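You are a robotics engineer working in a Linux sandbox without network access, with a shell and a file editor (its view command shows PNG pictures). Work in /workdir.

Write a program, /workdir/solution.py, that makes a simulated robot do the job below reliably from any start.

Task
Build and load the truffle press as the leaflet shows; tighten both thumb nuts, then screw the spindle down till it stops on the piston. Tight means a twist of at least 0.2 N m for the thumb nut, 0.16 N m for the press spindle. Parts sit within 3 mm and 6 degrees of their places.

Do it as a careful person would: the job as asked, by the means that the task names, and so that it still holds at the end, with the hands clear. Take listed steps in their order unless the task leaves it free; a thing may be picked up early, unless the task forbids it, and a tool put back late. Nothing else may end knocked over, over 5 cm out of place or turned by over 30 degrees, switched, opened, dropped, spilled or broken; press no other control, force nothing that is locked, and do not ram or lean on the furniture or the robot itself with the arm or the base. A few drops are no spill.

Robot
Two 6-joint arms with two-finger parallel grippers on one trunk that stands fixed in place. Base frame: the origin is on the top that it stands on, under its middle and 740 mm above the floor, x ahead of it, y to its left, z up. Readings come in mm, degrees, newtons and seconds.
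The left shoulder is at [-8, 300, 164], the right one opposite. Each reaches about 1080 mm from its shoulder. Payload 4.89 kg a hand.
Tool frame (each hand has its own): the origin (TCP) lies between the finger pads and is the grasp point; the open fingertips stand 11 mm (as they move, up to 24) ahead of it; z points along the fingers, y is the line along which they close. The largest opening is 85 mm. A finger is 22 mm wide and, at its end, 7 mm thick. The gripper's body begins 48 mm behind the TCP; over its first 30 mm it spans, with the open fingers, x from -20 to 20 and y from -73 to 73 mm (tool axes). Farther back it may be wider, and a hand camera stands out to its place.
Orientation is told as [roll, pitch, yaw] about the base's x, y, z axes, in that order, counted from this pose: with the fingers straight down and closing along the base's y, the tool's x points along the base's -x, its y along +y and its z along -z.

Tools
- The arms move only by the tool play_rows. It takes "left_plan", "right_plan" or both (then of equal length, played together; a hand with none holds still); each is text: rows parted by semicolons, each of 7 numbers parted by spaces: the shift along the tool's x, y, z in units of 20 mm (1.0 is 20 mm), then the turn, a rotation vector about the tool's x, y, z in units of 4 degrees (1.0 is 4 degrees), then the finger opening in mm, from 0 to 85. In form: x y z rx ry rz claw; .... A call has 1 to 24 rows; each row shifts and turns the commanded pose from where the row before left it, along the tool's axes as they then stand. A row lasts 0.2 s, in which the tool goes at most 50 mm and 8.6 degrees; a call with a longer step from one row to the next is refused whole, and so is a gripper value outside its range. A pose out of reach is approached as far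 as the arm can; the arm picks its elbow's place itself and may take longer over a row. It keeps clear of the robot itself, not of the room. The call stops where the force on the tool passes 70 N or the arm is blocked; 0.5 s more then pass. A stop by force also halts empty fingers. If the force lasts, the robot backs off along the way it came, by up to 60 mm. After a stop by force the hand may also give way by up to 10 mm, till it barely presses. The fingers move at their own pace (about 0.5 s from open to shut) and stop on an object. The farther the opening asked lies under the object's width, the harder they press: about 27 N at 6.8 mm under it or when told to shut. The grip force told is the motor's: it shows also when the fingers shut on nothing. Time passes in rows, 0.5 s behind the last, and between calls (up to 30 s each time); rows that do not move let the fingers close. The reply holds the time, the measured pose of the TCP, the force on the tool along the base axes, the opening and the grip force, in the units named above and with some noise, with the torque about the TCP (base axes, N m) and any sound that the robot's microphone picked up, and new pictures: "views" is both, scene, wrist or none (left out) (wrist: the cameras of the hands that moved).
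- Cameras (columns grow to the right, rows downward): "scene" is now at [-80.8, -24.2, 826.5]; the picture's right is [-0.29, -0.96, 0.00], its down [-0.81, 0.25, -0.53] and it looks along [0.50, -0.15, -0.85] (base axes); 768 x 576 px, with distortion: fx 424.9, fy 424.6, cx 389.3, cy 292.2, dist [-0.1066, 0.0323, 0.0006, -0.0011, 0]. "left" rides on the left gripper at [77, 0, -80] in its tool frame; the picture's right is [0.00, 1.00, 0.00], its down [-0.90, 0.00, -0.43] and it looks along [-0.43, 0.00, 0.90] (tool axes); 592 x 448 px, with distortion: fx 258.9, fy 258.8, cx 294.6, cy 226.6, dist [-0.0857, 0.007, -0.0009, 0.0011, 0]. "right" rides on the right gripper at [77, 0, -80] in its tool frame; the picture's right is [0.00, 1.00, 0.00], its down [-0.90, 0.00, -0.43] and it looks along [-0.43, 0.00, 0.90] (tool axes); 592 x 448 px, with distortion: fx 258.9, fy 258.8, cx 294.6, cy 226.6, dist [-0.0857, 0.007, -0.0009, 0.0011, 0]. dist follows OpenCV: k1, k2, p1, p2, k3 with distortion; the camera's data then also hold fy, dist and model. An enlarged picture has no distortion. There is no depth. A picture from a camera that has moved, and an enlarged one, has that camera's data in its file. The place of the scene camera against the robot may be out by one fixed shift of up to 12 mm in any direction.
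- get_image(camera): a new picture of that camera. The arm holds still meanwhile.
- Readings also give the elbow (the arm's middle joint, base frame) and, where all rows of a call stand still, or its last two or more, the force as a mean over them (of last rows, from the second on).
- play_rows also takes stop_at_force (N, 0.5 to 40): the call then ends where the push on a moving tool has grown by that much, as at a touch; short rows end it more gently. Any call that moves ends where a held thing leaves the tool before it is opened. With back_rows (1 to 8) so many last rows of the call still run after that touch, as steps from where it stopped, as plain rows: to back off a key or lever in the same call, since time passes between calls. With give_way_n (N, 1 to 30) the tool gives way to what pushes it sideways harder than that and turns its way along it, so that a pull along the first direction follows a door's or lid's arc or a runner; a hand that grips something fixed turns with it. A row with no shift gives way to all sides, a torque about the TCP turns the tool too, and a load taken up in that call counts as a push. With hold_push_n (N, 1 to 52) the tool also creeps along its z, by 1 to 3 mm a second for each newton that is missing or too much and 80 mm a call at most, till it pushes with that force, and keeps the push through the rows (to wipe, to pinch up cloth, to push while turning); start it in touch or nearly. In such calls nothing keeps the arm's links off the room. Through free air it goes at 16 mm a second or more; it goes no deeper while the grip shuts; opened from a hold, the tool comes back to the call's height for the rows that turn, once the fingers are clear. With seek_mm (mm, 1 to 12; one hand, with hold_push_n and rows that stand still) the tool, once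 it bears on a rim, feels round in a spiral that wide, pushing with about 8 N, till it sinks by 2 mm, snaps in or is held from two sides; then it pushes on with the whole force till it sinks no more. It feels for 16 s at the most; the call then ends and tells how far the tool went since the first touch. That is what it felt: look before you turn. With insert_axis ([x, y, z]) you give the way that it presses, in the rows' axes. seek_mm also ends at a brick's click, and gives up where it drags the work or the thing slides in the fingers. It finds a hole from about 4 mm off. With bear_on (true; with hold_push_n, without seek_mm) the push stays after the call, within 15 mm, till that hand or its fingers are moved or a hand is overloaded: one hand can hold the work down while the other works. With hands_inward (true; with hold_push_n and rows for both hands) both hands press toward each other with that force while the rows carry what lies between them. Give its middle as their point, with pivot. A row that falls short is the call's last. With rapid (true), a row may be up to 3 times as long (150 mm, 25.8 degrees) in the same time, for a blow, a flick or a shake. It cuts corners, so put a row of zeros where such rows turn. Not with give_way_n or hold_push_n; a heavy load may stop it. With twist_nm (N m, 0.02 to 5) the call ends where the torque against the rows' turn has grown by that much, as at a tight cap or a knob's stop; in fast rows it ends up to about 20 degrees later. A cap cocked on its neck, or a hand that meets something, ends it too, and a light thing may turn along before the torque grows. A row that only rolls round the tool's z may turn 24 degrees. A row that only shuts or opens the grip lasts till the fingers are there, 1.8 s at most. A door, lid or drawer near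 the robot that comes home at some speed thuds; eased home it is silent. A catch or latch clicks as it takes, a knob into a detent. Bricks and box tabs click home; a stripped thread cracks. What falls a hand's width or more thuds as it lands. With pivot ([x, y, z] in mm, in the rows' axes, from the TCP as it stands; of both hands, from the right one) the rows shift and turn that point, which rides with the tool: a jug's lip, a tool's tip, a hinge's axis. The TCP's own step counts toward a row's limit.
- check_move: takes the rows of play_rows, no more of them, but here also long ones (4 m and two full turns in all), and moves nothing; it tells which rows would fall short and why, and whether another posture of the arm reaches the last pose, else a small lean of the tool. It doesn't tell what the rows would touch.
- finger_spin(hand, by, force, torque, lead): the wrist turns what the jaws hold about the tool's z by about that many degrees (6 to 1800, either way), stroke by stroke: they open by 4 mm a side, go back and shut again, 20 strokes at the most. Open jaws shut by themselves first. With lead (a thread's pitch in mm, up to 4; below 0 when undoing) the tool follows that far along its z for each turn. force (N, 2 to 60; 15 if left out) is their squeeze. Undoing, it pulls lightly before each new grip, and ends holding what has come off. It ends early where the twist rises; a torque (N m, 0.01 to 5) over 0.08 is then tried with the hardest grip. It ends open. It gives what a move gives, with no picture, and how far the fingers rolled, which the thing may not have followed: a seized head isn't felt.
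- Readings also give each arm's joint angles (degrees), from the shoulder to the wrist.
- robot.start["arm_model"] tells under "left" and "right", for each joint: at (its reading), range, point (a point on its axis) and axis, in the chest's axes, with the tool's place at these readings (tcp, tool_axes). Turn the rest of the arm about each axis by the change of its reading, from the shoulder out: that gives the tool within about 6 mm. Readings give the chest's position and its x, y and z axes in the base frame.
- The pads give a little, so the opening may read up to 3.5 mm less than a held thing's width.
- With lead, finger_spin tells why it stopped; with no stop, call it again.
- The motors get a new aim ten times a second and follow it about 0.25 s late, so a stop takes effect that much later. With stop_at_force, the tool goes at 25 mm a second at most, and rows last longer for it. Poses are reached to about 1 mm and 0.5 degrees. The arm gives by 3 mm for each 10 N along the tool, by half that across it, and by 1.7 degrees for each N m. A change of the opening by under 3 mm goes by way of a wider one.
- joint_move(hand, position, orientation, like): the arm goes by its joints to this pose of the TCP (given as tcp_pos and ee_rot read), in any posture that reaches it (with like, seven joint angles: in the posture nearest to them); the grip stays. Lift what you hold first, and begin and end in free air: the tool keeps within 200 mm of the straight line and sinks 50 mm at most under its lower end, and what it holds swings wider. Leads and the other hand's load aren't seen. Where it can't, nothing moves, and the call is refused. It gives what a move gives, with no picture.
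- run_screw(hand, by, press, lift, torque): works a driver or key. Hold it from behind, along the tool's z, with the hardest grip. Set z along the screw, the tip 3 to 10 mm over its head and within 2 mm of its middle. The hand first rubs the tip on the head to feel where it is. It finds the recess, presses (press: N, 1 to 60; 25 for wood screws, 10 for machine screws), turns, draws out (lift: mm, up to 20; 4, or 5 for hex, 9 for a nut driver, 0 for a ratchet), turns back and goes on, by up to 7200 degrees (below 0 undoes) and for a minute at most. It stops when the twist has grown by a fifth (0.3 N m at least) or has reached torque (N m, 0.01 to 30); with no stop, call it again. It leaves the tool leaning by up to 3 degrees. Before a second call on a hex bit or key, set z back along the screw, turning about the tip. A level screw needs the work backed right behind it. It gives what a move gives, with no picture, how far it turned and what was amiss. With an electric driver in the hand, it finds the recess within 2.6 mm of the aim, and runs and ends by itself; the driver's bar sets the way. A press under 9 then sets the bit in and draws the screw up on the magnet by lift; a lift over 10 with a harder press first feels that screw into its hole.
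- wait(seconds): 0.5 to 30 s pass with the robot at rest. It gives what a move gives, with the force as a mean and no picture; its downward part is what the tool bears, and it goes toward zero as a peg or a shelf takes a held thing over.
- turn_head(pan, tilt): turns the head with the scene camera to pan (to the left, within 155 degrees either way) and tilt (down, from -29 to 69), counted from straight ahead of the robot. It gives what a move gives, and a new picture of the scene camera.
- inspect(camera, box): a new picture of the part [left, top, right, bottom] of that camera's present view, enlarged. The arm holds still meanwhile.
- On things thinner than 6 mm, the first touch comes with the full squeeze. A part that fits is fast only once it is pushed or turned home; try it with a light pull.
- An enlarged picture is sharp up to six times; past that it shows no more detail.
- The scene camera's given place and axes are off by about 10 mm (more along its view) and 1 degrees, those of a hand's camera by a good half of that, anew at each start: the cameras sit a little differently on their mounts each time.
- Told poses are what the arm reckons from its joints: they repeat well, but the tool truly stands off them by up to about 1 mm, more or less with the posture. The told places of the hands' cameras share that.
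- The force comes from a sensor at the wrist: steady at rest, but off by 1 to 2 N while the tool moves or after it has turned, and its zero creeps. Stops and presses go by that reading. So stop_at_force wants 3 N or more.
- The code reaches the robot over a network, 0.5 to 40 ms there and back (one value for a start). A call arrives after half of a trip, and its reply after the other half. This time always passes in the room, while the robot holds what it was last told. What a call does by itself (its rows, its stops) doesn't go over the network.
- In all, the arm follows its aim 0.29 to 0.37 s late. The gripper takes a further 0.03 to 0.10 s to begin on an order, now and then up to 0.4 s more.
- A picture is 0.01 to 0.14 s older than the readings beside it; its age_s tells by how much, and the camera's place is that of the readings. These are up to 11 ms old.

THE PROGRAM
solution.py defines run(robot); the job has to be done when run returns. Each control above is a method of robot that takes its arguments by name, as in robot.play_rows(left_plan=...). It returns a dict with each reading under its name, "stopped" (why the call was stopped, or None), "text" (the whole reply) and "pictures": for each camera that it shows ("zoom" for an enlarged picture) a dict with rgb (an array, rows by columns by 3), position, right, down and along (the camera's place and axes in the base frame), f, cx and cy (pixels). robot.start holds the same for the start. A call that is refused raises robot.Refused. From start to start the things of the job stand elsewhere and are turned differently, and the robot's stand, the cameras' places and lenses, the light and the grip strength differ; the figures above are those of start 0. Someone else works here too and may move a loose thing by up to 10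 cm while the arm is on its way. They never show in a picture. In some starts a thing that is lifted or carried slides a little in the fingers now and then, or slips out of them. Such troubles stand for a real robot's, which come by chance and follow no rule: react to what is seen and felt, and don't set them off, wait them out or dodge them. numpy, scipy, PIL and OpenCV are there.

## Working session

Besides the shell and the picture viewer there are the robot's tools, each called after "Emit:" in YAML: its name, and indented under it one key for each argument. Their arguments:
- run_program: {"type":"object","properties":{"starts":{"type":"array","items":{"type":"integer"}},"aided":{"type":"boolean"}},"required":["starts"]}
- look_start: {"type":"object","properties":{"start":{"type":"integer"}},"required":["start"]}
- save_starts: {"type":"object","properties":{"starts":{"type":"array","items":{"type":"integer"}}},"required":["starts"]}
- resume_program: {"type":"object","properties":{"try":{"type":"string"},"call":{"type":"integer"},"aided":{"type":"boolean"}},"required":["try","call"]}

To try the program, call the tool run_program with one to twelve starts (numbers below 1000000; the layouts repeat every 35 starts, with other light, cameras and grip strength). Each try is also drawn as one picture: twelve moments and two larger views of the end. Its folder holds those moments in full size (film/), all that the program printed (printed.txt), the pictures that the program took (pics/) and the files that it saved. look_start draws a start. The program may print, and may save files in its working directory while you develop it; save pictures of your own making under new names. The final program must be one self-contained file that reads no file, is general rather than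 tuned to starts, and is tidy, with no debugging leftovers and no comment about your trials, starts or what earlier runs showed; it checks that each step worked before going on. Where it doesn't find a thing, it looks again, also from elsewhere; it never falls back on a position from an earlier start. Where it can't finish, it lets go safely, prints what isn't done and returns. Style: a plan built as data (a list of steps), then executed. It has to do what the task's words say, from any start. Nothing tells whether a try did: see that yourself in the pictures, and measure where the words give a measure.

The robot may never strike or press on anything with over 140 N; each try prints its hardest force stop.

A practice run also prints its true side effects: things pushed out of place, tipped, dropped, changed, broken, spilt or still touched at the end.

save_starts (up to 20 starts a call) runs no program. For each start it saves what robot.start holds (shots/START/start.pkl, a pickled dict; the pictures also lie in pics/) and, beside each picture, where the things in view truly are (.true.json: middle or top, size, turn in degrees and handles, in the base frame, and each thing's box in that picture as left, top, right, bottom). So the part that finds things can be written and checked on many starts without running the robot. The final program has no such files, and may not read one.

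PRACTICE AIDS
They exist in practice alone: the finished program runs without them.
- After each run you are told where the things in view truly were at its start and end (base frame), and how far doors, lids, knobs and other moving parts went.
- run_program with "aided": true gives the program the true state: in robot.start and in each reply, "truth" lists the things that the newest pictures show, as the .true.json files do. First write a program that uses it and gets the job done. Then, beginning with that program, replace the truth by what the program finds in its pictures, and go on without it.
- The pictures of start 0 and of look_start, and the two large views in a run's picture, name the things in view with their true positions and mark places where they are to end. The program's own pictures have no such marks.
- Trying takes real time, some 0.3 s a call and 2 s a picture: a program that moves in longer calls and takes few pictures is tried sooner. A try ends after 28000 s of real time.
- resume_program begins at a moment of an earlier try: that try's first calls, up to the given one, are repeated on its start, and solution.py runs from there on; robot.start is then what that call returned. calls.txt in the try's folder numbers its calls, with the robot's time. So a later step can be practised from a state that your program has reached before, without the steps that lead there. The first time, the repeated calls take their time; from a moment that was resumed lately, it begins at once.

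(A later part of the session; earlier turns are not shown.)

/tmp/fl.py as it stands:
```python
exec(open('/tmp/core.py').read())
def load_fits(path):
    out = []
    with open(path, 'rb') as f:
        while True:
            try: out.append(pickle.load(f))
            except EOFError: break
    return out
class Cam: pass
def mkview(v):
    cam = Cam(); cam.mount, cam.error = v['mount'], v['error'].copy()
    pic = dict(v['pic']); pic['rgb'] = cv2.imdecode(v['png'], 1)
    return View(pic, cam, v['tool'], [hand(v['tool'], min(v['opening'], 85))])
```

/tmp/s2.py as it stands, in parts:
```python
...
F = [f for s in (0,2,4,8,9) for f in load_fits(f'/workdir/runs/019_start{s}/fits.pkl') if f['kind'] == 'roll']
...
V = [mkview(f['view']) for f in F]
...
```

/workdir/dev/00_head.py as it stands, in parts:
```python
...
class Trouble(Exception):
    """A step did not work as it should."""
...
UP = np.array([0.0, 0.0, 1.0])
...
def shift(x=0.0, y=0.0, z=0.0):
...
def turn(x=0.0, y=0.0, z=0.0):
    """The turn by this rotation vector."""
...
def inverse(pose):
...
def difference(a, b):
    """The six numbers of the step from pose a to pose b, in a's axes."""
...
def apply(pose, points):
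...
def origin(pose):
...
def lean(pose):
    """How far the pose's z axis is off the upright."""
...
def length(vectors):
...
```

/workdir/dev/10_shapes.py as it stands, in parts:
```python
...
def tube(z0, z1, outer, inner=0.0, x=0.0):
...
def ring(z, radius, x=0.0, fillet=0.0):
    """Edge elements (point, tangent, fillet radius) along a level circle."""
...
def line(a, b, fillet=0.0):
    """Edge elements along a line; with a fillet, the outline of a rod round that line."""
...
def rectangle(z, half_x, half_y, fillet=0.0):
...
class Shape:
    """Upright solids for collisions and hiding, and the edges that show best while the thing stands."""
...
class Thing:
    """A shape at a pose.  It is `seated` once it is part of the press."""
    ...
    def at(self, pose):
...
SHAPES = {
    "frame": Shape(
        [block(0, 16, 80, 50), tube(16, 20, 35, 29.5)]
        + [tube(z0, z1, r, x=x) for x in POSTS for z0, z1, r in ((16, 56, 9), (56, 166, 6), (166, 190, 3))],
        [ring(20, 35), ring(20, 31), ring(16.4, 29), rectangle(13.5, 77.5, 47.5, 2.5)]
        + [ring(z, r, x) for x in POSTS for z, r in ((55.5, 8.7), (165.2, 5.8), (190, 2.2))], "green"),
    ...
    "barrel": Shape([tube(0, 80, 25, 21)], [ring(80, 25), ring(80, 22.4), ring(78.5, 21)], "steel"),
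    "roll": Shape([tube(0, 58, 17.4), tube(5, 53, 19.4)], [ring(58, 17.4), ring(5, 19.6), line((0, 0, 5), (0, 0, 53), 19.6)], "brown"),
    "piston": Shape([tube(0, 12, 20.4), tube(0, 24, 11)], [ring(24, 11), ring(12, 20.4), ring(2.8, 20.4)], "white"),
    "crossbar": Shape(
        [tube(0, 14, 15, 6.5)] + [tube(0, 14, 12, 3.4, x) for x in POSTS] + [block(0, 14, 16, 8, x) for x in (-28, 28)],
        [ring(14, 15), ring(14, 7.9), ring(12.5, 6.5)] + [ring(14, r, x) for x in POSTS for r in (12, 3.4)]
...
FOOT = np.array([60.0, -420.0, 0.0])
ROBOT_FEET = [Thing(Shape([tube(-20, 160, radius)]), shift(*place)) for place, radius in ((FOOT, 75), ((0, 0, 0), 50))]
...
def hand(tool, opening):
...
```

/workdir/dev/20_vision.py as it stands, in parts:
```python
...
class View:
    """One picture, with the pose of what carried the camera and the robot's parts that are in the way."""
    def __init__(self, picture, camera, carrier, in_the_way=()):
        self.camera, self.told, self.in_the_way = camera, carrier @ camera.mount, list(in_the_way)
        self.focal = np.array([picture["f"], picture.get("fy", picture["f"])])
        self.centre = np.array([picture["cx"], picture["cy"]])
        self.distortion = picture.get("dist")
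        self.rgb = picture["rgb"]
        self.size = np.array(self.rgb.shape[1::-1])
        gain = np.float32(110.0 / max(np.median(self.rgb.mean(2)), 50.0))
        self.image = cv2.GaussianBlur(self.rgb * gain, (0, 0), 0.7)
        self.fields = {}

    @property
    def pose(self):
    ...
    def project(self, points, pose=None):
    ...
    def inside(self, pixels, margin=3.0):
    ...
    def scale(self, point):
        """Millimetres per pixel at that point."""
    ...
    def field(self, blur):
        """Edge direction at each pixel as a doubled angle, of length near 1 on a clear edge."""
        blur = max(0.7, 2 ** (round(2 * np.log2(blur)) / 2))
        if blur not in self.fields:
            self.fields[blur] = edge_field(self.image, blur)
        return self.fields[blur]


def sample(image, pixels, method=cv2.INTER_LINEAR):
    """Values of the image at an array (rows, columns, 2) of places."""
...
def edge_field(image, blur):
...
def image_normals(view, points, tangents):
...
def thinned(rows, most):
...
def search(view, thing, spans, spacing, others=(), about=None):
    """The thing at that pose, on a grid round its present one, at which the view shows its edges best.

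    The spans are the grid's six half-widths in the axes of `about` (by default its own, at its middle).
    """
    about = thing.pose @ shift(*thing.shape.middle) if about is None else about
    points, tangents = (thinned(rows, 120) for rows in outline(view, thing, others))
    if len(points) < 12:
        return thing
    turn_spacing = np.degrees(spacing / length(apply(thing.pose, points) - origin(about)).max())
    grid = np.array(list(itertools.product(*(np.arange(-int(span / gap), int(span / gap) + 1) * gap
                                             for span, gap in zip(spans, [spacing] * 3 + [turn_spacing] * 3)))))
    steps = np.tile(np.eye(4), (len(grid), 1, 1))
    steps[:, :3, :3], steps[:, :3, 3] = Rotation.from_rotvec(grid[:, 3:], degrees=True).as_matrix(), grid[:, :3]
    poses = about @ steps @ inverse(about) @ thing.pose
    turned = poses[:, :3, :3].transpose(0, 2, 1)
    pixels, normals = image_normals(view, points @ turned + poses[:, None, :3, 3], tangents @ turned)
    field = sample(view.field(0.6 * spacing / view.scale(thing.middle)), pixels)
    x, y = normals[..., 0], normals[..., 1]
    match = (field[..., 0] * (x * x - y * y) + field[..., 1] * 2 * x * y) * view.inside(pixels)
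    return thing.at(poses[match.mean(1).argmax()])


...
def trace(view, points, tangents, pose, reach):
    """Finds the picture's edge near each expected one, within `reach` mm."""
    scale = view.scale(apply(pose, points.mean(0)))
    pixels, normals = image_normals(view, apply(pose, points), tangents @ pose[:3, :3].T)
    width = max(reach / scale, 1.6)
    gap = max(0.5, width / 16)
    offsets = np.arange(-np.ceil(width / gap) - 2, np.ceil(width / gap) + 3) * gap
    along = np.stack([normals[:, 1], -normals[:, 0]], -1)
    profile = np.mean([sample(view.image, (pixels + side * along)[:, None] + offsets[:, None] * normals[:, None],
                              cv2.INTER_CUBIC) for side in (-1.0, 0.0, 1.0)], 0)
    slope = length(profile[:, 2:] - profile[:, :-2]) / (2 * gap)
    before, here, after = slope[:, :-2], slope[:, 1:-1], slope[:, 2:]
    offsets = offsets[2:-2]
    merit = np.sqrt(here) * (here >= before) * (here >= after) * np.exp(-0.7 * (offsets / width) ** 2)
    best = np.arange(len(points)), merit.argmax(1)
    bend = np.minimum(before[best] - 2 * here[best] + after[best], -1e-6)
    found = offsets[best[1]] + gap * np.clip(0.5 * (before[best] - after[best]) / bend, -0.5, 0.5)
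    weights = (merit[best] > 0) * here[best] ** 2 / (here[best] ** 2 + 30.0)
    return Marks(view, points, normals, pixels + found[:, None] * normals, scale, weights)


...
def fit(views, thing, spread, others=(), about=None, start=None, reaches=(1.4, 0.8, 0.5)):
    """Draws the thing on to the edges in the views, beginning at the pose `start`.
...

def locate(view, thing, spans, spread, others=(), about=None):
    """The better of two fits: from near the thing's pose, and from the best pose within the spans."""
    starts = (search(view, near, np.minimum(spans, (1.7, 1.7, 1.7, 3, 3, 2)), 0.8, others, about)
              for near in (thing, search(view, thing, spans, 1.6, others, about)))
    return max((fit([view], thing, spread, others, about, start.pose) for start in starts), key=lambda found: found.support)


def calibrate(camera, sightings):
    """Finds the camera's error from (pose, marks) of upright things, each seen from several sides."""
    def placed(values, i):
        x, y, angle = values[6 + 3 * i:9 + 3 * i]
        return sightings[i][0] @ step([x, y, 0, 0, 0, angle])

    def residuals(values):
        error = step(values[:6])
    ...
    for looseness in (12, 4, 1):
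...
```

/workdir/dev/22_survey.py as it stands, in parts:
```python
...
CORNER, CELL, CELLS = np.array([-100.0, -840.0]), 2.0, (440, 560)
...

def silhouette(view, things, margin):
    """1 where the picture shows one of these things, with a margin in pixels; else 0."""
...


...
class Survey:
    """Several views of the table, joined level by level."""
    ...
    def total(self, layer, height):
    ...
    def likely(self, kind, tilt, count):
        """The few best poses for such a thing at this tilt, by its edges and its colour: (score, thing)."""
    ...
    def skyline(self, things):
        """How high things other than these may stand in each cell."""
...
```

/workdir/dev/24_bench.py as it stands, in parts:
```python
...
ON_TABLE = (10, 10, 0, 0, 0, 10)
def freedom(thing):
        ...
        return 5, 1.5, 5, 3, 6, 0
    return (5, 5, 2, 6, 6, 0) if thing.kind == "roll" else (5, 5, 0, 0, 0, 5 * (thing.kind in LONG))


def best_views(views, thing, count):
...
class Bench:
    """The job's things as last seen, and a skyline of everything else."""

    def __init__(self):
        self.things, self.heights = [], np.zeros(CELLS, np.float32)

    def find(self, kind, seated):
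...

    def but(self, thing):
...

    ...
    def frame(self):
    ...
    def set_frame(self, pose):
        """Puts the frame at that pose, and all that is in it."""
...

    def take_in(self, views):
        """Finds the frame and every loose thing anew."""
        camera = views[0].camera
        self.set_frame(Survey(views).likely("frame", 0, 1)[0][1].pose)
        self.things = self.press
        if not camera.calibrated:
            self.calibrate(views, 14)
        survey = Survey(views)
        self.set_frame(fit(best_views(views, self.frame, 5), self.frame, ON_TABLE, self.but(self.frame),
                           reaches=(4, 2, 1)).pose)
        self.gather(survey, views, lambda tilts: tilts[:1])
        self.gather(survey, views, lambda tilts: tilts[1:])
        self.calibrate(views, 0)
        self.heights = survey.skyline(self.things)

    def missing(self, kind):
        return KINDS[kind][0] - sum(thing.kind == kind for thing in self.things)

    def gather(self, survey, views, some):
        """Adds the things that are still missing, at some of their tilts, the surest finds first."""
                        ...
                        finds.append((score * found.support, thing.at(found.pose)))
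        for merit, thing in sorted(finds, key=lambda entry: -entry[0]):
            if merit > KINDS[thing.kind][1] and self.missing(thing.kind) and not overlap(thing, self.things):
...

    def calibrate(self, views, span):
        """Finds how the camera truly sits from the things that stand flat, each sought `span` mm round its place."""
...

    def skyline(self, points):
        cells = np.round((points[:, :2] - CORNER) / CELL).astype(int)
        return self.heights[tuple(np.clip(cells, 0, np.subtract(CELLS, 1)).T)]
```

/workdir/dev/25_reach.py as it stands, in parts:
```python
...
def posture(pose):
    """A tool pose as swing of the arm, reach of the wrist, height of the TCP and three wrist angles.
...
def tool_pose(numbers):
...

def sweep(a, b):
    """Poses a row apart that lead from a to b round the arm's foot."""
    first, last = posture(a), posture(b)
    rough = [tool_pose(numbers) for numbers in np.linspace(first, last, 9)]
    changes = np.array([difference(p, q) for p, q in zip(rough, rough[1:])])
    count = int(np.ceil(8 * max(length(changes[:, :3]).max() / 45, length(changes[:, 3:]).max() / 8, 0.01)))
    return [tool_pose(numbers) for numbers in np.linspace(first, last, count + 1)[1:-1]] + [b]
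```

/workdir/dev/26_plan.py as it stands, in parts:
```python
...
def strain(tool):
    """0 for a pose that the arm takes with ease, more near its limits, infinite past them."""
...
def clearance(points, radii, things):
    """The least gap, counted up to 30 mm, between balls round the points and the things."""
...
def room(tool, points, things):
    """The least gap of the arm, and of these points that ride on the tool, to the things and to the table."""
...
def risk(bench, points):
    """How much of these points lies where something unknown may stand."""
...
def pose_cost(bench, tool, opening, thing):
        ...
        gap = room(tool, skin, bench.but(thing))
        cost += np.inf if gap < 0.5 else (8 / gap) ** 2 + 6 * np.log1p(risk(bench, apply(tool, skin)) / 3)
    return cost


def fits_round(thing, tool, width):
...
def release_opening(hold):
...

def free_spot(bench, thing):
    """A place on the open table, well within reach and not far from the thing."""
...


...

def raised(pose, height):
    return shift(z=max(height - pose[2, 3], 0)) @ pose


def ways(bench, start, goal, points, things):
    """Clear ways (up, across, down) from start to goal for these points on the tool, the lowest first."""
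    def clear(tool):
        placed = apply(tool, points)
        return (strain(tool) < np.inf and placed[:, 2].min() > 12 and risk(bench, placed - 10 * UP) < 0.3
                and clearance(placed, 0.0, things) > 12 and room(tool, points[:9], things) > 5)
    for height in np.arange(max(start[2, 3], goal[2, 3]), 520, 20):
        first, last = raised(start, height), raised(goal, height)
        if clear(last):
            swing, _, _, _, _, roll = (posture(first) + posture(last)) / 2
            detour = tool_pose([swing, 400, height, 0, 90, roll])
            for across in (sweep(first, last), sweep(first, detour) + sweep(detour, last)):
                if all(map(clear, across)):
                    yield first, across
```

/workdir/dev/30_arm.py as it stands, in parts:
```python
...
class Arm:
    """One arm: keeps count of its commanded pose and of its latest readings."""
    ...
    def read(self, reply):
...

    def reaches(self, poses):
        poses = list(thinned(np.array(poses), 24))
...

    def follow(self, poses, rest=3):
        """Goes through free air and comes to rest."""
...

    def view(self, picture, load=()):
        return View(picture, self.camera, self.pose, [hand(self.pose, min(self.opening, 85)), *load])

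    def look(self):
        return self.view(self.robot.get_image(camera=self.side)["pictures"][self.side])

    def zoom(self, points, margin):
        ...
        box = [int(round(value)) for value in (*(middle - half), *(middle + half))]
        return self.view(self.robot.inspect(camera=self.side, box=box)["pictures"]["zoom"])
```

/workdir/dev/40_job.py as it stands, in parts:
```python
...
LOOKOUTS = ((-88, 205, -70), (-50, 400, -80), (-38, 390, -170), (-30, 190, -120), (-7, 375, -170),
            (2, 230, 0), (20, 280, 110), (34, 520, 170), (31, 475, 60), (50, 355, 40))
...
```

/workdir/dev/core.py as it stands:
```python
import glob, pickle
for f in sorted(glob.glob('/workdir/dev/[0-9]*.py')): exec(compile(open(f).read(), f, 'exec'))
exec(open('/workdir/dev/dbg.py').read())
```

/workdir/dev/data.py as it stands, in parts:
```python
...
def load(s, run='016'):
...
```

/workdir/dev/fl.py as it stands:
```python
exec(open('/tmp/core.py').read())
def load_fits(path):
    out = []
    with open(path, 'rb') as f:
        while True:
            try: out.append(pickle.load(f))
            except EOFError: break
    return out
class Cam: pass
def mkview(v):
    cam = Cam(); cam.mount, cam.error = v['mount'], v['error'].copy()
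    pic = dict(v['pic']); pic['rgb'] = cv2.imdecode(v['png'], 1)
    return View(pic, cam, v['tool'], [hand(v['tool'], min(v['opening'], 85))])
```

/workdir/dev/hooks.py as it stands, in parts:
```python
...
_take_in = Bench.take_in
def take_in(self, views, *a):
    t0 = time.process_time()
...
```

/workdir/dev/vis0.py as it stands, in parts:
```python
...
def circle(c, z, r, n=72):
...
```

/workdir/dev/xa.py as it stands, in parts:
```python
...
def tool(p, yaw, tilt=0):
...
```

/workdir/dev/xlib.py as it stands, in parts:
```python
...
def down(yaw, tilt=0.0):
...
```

```bash
cd /workdir; cat > /tmp/s7.py <<'EOF'
__name__ = 'x'
exec(open('/tmp/s2.py').read())
def polar(v, T, z, r0=14, r1=23):
    eye = apply(inverse(T), origin(v.pose)); a0 = np.arctan2(eye[1], eye[0])
    a = a0 + np.radians(np.arange(-180, 180, 1.0)); r = np.arange(r0, r1, 0.075)
    P = np.stack(np.broadcast_arrays(r[:, None] * np.cos(a), r[:, None] * np.sin(a), z), -1)
    im = sample(v.rgb.astype(np.float32), v.project(apply(T, P)), cv2.INTER_CUBIC)
    im = np.clip((np.maximum(im, 0) / 255) ** 0.5 * 330 - 40, 0, 255).astype(np.uint8)
    for k in (17, 18, 19, 20): im[int(round((k - r0) / .075)), ::8] = (255, 0, 255)
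    return im
rows = []
for i, z in ((0, 0), (7, 0), (10, 0), (17, 4), (2, 76), (12, 76)):
    f, v = F[i], V[i]; v.image = (220 * ((v.image + 6) / 110) ** .5).astype(np.float32); t = f['truth'][0]
    sh = Shape([tube(0, 58, 17.4)], [ring(58, 17.2)]); th = Thing(sh, shift(t['centre'][0], t['centre'][1], z))
    T = locate(v, th, (2, 2, 0, 0, 0, 0), (3, 3, 0, 0, 0, 0)).pose
    rows.append(np.hstack([polar(v, T, 58), polar(v, T, 52), polar(v, T, 6)]))
cv2.imwrite('/tmp/m.png', cv2.resize(np.vstack(rows), None, fx=1.4, fy=1.4)[..., ::-1])
EOF
python3 /tmp/s7.py
```

```text
[{'name': 'chilled paste roll', 'centre': [482.0, -272.0, 29.0], 'size': [38.0, 38.0, 58.0], 'yaw': -120.0, 'tilt': 0, 'foot_top_z': [0.0, 58.0]}]
```

View /tmp/m.png

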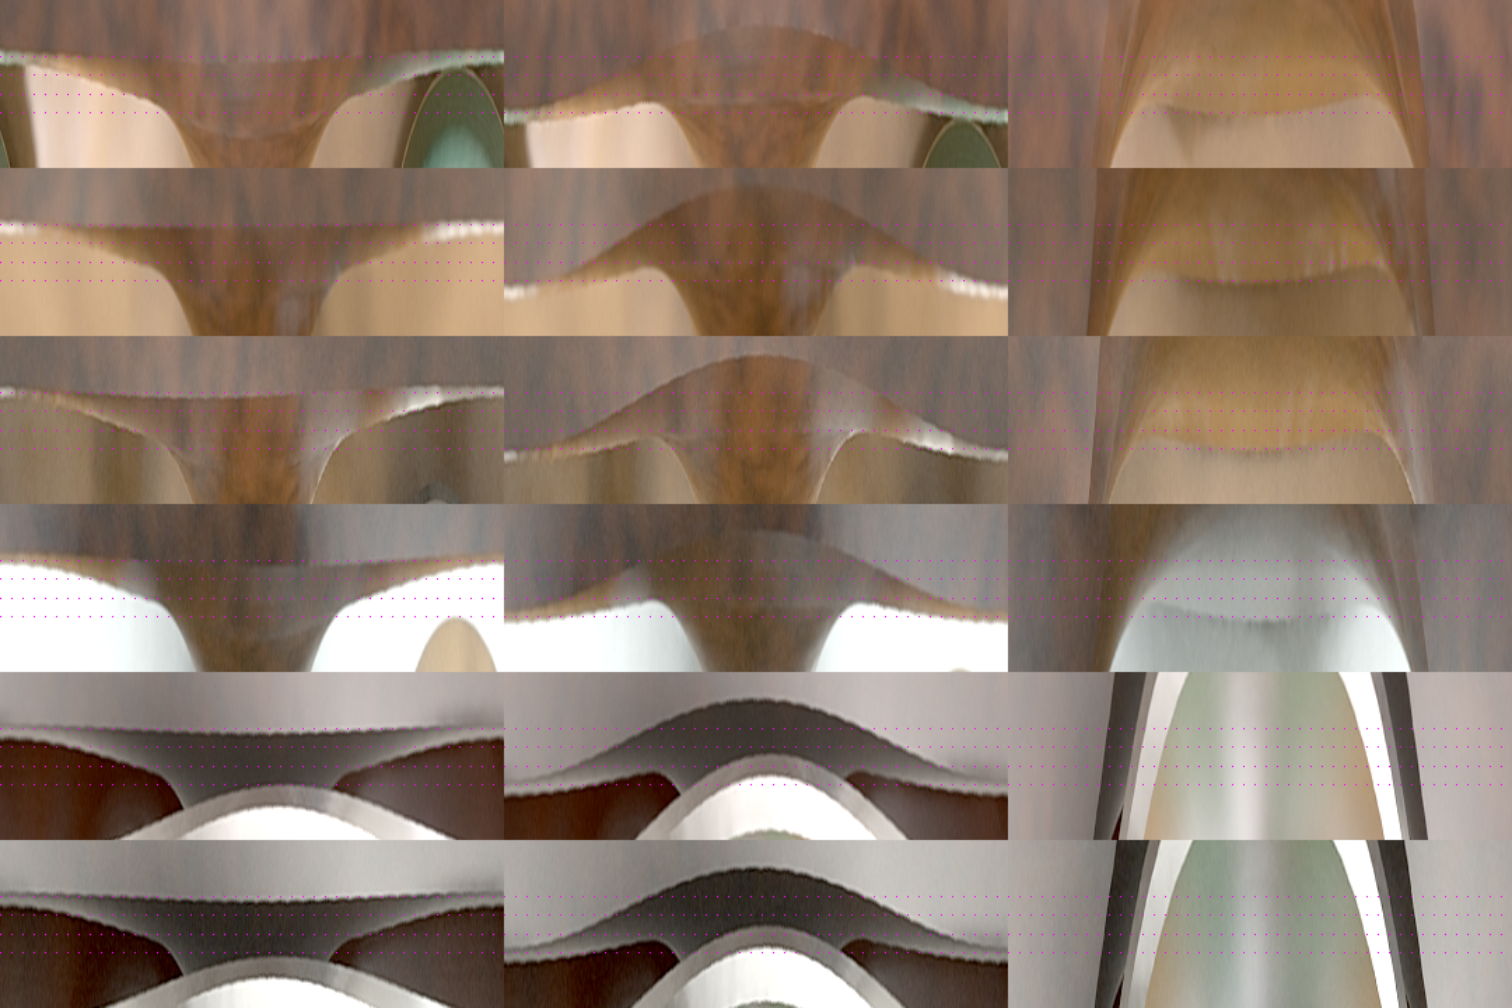

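```bash
cd /workdir; cat > /tmp/s8.py <<'EOF'
__name__ = 'x'
exec(open('/tmp/s2.py').read())
for v in V: v.image = (220 * ((v.image + 6) / 110) ** .5).astype(np.float32)
def trial(R, hs, hc, verbose=False):
    edges = [ring(58, 17), ring(hs, R), ring(hc, R - .1), line((0, 0, hc), (0, 0, hs), R)]
    sh = Shape([tube(0, 58, 17), tube(hc, hs, R)], edges, 'brown')
    E = []
    for f, v in zip(F, V):
        th = Thing(sh, f['pose'], 'roll'); others = [Thing(SHAPES[k], T, k) for k, T in f['others']]
        where = 'hand' if f['about'] is not None else 'seat' if f['pose'][2,3] > 50 else 'tabl'
        if where == 'hand': g = locate(v, th, (12, 0, 10, 0, 15, 0), f['spread'], others, f['about'])
        elif where == 'tabl': g = locate(v, th, (4, 4, 3.3, 12, 12, 0), (5, 5, 3, 8, 8, 0), others, th.pose @ shift(z=58))
        else: g = locate(v, th, f['spans'], f['spread'], others, f['about'])
        t = f['truth'][0]; e = th.at(g.pose).middle - t['centre']
        E.append([*e, lean(g.pose) - t['tilt'], g.support])
        if verbose: print(f['n'], where, np.array(E[-1]), t['tilt'])
    E = np.array(E)
    print(R, hs, hc, 'median abs', np.median(np.abs(E), 0), 'mean z', E[:, 2].mean().round(2), 'rms', np.sqrt((E[:, :4] ** 2).mean(0)))
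import sys
for a in sys.argv[1:]: trial(*eval(a))
EOF
python3 /tmp/s8.py 19.3,53.5,4.5,1 19.3,53,4.5 19.3,54,4.5 > /tmp/g1.txt & python3 /tmp/s8.py 19.1,53.5,4 19.5,53,5 19.5,53.5,4 | tail -3; wait; tail -23 /tmp/g1.txt
```

```text
19.1 53.5 4 median abs [0.59 0.56 3.23 0.61 0.78] mean z 2.66 rms [0.93 1.1  3.39 2.23]
19.5 53 5 median abs [0.72 0.66 1.47 0.43 0.79] mean z 1.67 rms [0.88 1.11 2.53 1.85]
19.5 53.5 4 median abs [0.7  0.56 0.76 0.42 0.8 ] mean z 0.87 rms [0.82 0.78 1.48 1.97]
154 tabl [ 1.06 -0.79  1.27  0.09  0.84] 0
162 hand [-0.65 -0.54  0.34  0.5   0.76] 1
171 seat [-0.37 -1.05  3.13  0.82  0.88] 0
152 tabl [-0.19  0.43  0.97  0.44  0.74] 12
159 hand [-2.15  1.5   4.64  8.46  0.52] 9
170 hand [-1.3  -2.35  8.18  3.12  0.62] 4
185 hand [-0.54  1.88 -0.53 -3.6   0.7 ] 4
239 tabl [0.81 0.47 0.95 0.22 0.83] 0
246 hand [-0.65 -0.01  0.9   0.13  0.76] 4
255 seat [-0.8   0.02  2.84  1.    0.86] 0
146 tabl [-0.09  0.19  2.01  0.6   0.85] 0
154 hand [-0.88 -0.94  0.05  0.62  0.79] 2
163 seat [-0.95 -1.2   2.99  0.56  0.89] 0
193 tabl [-0.23  0.4   0.27  0.11  0.8 ] 8
201 hand [ 0.42 -0.15 -0.21  0.04  0.78] 3
210 seat [-0.74  1.47  2.89  0.49  0.87] 0
136 tabl [-1.11 -1.55  2.8   0.08  0.79] 0
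179 tabl [-0.11 -1.05  2.72  0.34  0.83] 0
186 hand [-0.78 -0.13  0.65 -0.02  0.77] 2
196 seat [-0.42  0.39  2.15  1.14  0.93] 0
19.3 53.5 4.5 median abs [0.7  0.67 1.64 0.5  0.8 ] mean z 1.95 rms [0.85 1.05 2.76 2.23]
19.3 53 4.5 median abs [0.66 0.66 1.92 0.46 0.81] mean z 2.25 rms [0.86 1.04 3.05 2.36]
19.3 54 4.5 median abs [0.75 0.54 1.03 0.65 0.81] mean z 1.29 rms [0.86 0.86 1.69 2.06]
```

```bash
cd /workdir; mkdir -p dev/old; cp -r dev/[0-9]*.py dev/hooks.py dev/old/; mv dev/e?.py dev/e1?.py dev/xa.py dev/old_arm.py dev/xlib.py dev/vis0.py dev/old/; python3 - <<'EOF'
def sub(p, old, new):
    s = open(p).read(); assert s.count(old) == 1, (p, old, s.count(old)); open(p, 'w').write(s.replace(old, new))
def between(p, a, b, new):
    s = open(p).read(); i = s.index(a); j = s.index(b, i) if b else len(s); open(p, 'w').write(s[:i] + new + s[j:])

between('dev/10_shapes.py', '    "roll": Shape(', '    "piston": Shape(', '''    "roll": Shape(
        [tube(0, 58, 17.1), tube(4, 53.6, 19.3)],
        [ring(58, 17.1), ring(53.6, 19.5), ring(4, 19.4), line((0, 0, 4), (0, 0, 53), 19.5)], "brown"),
''')
p = 'dev/20_vision.py'
sub(p, '''        self.fields = {}

''', '''        self.tones = np.sqrt(440 * (self.image + 6))
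        self.fields = {}

''')
sub(p, 'edge_field(self.image, blur)', 'edge_field(self.tones, blur)')
sub(p, 'sample(view.image, (pixels + side', 'sample(view.tones, (pixels + side')
sub(p, '''    turned = poses[:, :3, :3].transpose(0, 2, 1)
    pixels, normals = image_normals(view, points @ turned + poses[:, None, :3, 3], tangents @ turned)
    field = sample(view.field(0.6 * spacing / view.scale(thing.middle)), pixels)
    x, y = normals[..., 0], normals[..., 1]
    match = (field[..., 0] * (x * x - y * y) + field[..., 1] * 2 * x * y) * view.inside(pixels)
    return thing.at(poses[match.mean(1).argmax()])
''', '''    scores = []
    for batch in np.array_split(poses, len(poses) // 2000 + 1):
        turned = batch[:, :3, :3].transpose(0, 2, 1)
        pixels, normals = image_normals(view, points @ turned + batch[:, None, :3, 3], tangents @ turned)
        field = sample(view.field(0.6 * spacing / view.scale(thing.middle)), pixels)
        x, y = normals[..., 0], normals[..., 1]
        scores.append(((field[..., 0] * (x * x - y * y) + field[..., 1] * 2 * x * y) * view.inside(pixels)).mean(1))
    return thing.at(poses[np.concatenate(scores).argmax()])
''')
between(p, 'def locate(', 'def calibrate(', '''def locate(view, thing, leeway, others=(), about=None):
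    """The better of two fits: from near the thing's pose, and from the best pose within the leeway."""
    starts = (search(view, near, np.minimum(leeway, (1.7, 1.7, 1.7, 3, 3, 2)), 0.8, others, about)
              for near in (thing, search(view, thing, leeway, 1.6, others, about)))
    fits = [fit([view], thing, leeway, others, about, start.pose) for start in starts]
    return max(fits, key=lambda found: found.support)


''')

p = 'dev/24_bench.py'
sub(p, '''    return (5, 5, 2, 6, 6, 0) if''', '''    return (5, 5, 3, 8, 8, 0) if''')
sub(p, '''    """The job's things as last seen, and a skyline of everything else."""

    def __init__(self):
        self.things, self.heights = [], np.zeros(CELLS, np.float32)
''', '''    """The job's things as last seen, a skyline of everything else, and what has failed so far."""

    def __init__(self):
        self.things, self.heights = [], np.zeros(CELLS, np.float32)
        self.doubted_things, self.shunned_poses = [], []
''')
between(p, '    def take_in(', '    def missing(', '''    def take_in(self, views):
        """Finds the frame and every loose thing anew."""
        self.things = self.press
        if not views[0].camera.calibrated:
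            self.set_frame(Survey(views).likely("frame", 0, 1)[0][1].pose)
            self.calibrate(views, 14)
        survey = Survey(views)
        fits = []
        for pose in [self.frame.pose] + [thing.pose for _, thing in survey.likely("frame", 0, 2)]:
            self.set_frame(pose)
            fits.append(fit(best_views(views, self.frame, 5), self.frame, ON_TABLE, self.but(self.frame), reaches=(4, 2, 1)))
        self.set_frame(max(fits, key=lambda found: found.support).pose)
        self.gather(survey, views, lambda tilts: tilts[:1])
        self.gather(survey, views, lambda tilts: tilts[1:])
        self.calibrate(views, 0)
        self.heights = survey.skyline(self.things)

''')
sub(p, '''        for merit, thing in sorted(finds, key=lambda entry: -entry[0]):''', '''        for merit, thing in sorted(finds, key=lambda entry: -entry[0] * self.trust(entry[1])):''')
sub(p, '''    def calibrate(self, views, span):''', '''    def trust(self, thing):
        """Less than 1 where a close look has already failed to show such a thing."""
        return 0.5 ** sum(other.kind == thing.kind and length(other.middle - thing.middle) < 8
                          for other in self.doubted_things)

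    def calibrate(self, views, span):''')
between(p, '    def skyline(self, points)', None, '''    def skyline(self, points):
        return self.heights[cells_of(points)]

    def gaps(self, thing):
        """For each cell of the table, how far it is to anything other than this thing."""
        free = np.uint8(self.heights < 15)
        for other in self.but(thing) + ROBOT_FEET:
            for piece in other.shape.pieces:
                cv2.fillConvexPoly(free, cv2.convexHull(np.int32(np.c_[cells_of(apply(other.pose, piece))[::-1]])), 0)
        return CELL * cv2.distanceTransform(free, cv2.DIST_L2, 5)

''')
sub('dev/22_survey.py', '''def silhouette(''', '''def cells_of(points):
    """The rows and the columns of the cells that these points lie in."""
    cells = np.clip(np.round((points[..., :2] - CORNER) / CELL).astype(int), 0, np.subtract(CELLS, 1))
    return cells[..., 0], cells[..., 1]


def silhouette(''')

between('dev/25_reach.py', 'def sweep(', None, '''def sweep(a, b):
    """Poses half a row apart that lead from a to b round the arm's foot."""
    first, last = posture(a), posture(b)
    rough = [tool_pose(numbers) for numbers in np.linspace(first, last, 9)]
    changes = np.array([difference(p, q) for p, q in zip(rough, rough[1:])])
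    count = int(np.ceil(8 * max(length(changes[:, :3]).max() / 45, length(changes[:, 3:]).max() / 8, 0.01)))
    return [tool_pose(numbers) for numbers in np.linspace(first, last, 2 * count + 1)[1:-1]] + [b]

''')

p = 'dev/26_plan.py'
sub(p, '''        cost += np.inf if gap < 0.5 else (8 / gap) ** 2 + 6 * np.log1p(risk(bench, apply(tool, skin)) / 3)
''', '''        cost += np.inf if gap < 0.5 else (8 / gap) ** 2 + 6 * np.log1p(risk(bench, apply(tool, skin)) / 3)
        cost += 8 * sum(length(pose[:2, 3] - tool[:2, 3]) < 25 and length(difference(pose, tool)[3:]) < 25
                        for pose in bench.shunned_poses)
''')
between(p, 'def free_spot(', 'def raised(', '''def free_spots(gaps):
    """The most open places of the table that the hand reaches with ease."""
    spots = np.mgrid[150:640:10, -760:120:10, 0:1].reshape(3, -1).T.astype(float)
    spots = spots[(np.abs(length(spots - FOOT) - 450) < 150) & (length(spots) > 220)]
    return spots[np.argsort(-gaps[cells_of(spots)])[:500]]


def rest_tilts(thing):
    """The tilts at which to put a thing down: as it belongs, or at least nearer to that than it lies."""
    if thing.kind == "spindle":
        return (77, 95, 115) if lean(thing.pose) > 130 else (77,)
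    return [tilt for tilt in (0, 20, 35, 50, 65, 90) if tilt <= max(lean(thing.pose) - 60, 0)]


def table_goals(gaps, thing, hold):
    """For each way that this hold lets the thing be put down, the best place on the open table: (cost, pose)."""
    goals, spots, tilts = [], free_spots(gaps), rest_tilts(thing)
    for tilt in {side * tilt for tilt in tilts for side in (1, -1)}:
        pose = turn(*tilt * hold.held[1, :3]) @ shift(*-thing.shape.middle)
        pose = shift(z=-apply(pose, thing.shape.skin)[:, 2].min()) @ pose
        points = np.vstack([thing.at(pose).skin, hand(pose @ inverse(hold.held), release_opening(hold)).skin])
        points = points[points[:, 2] < 50]
        footprint = np.vstack([thinned(points, 60), points[cv2.convexHull(np.float32(points[:, :2]), returnPoints=False)[:, 0]]])
        for yaw in range(0, 360, 20):
            gap = gaps[cells_of(spots[:, None] + apply(turn(z=yaw), footprint))].min(1)
            costs = (25 / np.clip(gap, 1, 55)) ** 2 + length(spots - thing.middle) / 300
            if gap[costs.argmin()] > 7:
                goals.append((costs.min() + (abs(tilt) - tilts[0]) / 3, shift(*spots[costs.argmin()]) @ turn(z=yaw) @ pose))
    return goals


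''')
between(p, 'def ways(', None, '''def ways(bench, start, goal, points, things):
    """Clear ways from start to goal for these points on the tool, the lowest first: rows up, and rows across and down."""
    def clear(tool):
        placed = apply(tool, points)
        return (strain(tool) < np.inf and placed[:, 2].min() > 70 and risk(bench, placed - 10 * UP) < 0.3
                and clearance(placed, 0.0, things) > 12 and room(tool, points[:9], things) > 5)
    for height in np.arange(max(start[2, 3], goal[2, 3]), 520, 20):
        first, last = raised(start, height), raised(goal, height)
        if clear(last):
            swing, _, _, _, _, roll = (posture(first) + posture(last)) / 2
            detour = tool_pose([swing, 400, height, 0, 90, roll])
            for across in (sweep(first, last), sweep(first, detour) + sweep(detour, last)):
                if all(map(clear, across)):
                    yield between(start, first, 35), across[1::2] + [last] + between(last, goal, 35)

''')

p = 'dev/30_arm.py'
between(p, '    def reaches(', '    def follow(', '''    def ask(self, control, **arguments):
        try:
            return getattr(self.robot, control)(**arguments)
        except self.robot.Refused as refusal:
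            raise Trouble(f"the robot refused {control}: {refusal}") from None

    def reaches(self, poses):
        try:
            return "fall short" not in self.ask("check_move", **self.rows(list(thinned(np.array(poses), 24))))["text"]
        except Trouble:
            return False

    def play(self, poses, **options):
        """Runs through the poses, a row each; tells why it was stopped, if it was."""
        for first in range(0, len(poses), 24):
            part = poses[first:first + 24]
            reply = self.read(self.ask("play_rows", **self.rows(part), **options))
            stopped = reply["stopped"] or ("out of reach" if "out of reach" in reply["text"] else None)
            self.aim = self.pose if stopped or {"hold_push_n", "twist_nm"} & set(options) else part[-1]
            if stopped and "left the tool" in stopped:
                raise Trouble("what the hand held has slipped out")
            if stopped:
                return stopped
        return None

''')
sub(p, '''    def view(self, picture, load=()):
        return View(picture, self.camera, self.pose, [hand(self.pose, min(self.opening, 85)), *load])

    def look(self):
        return self.view(self.robot.get_image(camera=self.side)["pictures"][self.side])
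''', '''    def seek(self):
        """Bears down lightly and feels round for the hole."""
        self.play([self.aim] * 2, hold_push_n=10, seek_mm=2.5, insert_axis=(-self.aim[2, :3]).tolist())

    def spin(self, by, pitch, torque):
        """Turns what lies between the fingers along its thread; tells how far, and whether the twist rose to the torque."""
        reply = self.read(self.ask("finger_spin", hand=self.side, by=by, force=15, torque=torque, lead=pitch))
        self.aim, self.claw = self.pose, min(self.opening, 85)
        return abs(reply["fingers rolled"]), "torque" in (reply["stopped"] or "")

    def meets_twist(self, torque):
        """Turns slowly on by a few degrees; tells whether the twist grew by that much."""
        return "twist" in (self.play(between(self.aim, self.aim @ turn(z=6), most_turn=0.251), twist_nm=torque) or "")

    def view(self, picture):
        return View(picture, self.camera, self.pose, [hand(self.pose, min(self.opening, 85))])

    def look(self):
        return self.view(self.ask("get_image", camera=self.side)["pictures"][self.side])
''')
sub(p, 'self.robot.inspect(camera=self.side, box=box)', 'self.ask("inspect", camera=self.side, box=box)')
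EOF
cat > /tmp/cov.py <<'EOF'
exec(open('/tmp/core.py').read())
import sys
st = pickle.load(open('/workdir/shots/0/start.pkl', 'rb'))
class R: start = st
arm = Arm(R, 'right')
def cover(L):
    V = []
    for a, r, q in L:
        T = tool_pose([a, r, 330, 0, 90, q]); arm.pose = T; V.append(arm.view(arm.lens))
        if strain(T) > 0: print('strain', a, r, q, strain(T))
    return Survey(V).total('seen', 20)
A = cover(LOOKOUTS); B = cover(eval(sys.argv[1]))
im = np.hstack([cv2.applyColorMap(np.uint8(np.clip(x, 0, 5) * 50), cv2.COLORMAP_JET)[::-1, ::-1] for x in (A, A + B)])
for k in (0, 560):
    for p, r in ((FOOT, 75), ((0, 0, 0), 50)): cv2.circle(im, (k + int(559 - (p[1] + 840) / 2), int(439 - (p[0] + 100) / 2)), r // 2, (255, 255, 255), 1)
    cv2.rectangle(im, (k + int(559 - (90 + 840) / 2), int(439 - 740 / 2)), (k + int(559 - 140 / 2), int(439 - 150 / 2)), (0, 0, 0), 1)
cv2.imwrite('/tmp/m.png', im)
EOF
python3 /tmp/cov.py "((-125, 260, -60), (-75, 420, -150), (-20, 560, -120), (15, 600, -100), (45, 640, 90), (62, 560, -150), (68, 380, 120), (75, 480, 30))"
```

```text
strain -38 390 -170 2.5
strain -7 375 -170 2.5
strain 34 520 170 2.5
strain 68 380 120 inf
strain 75 480 30 inf
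```

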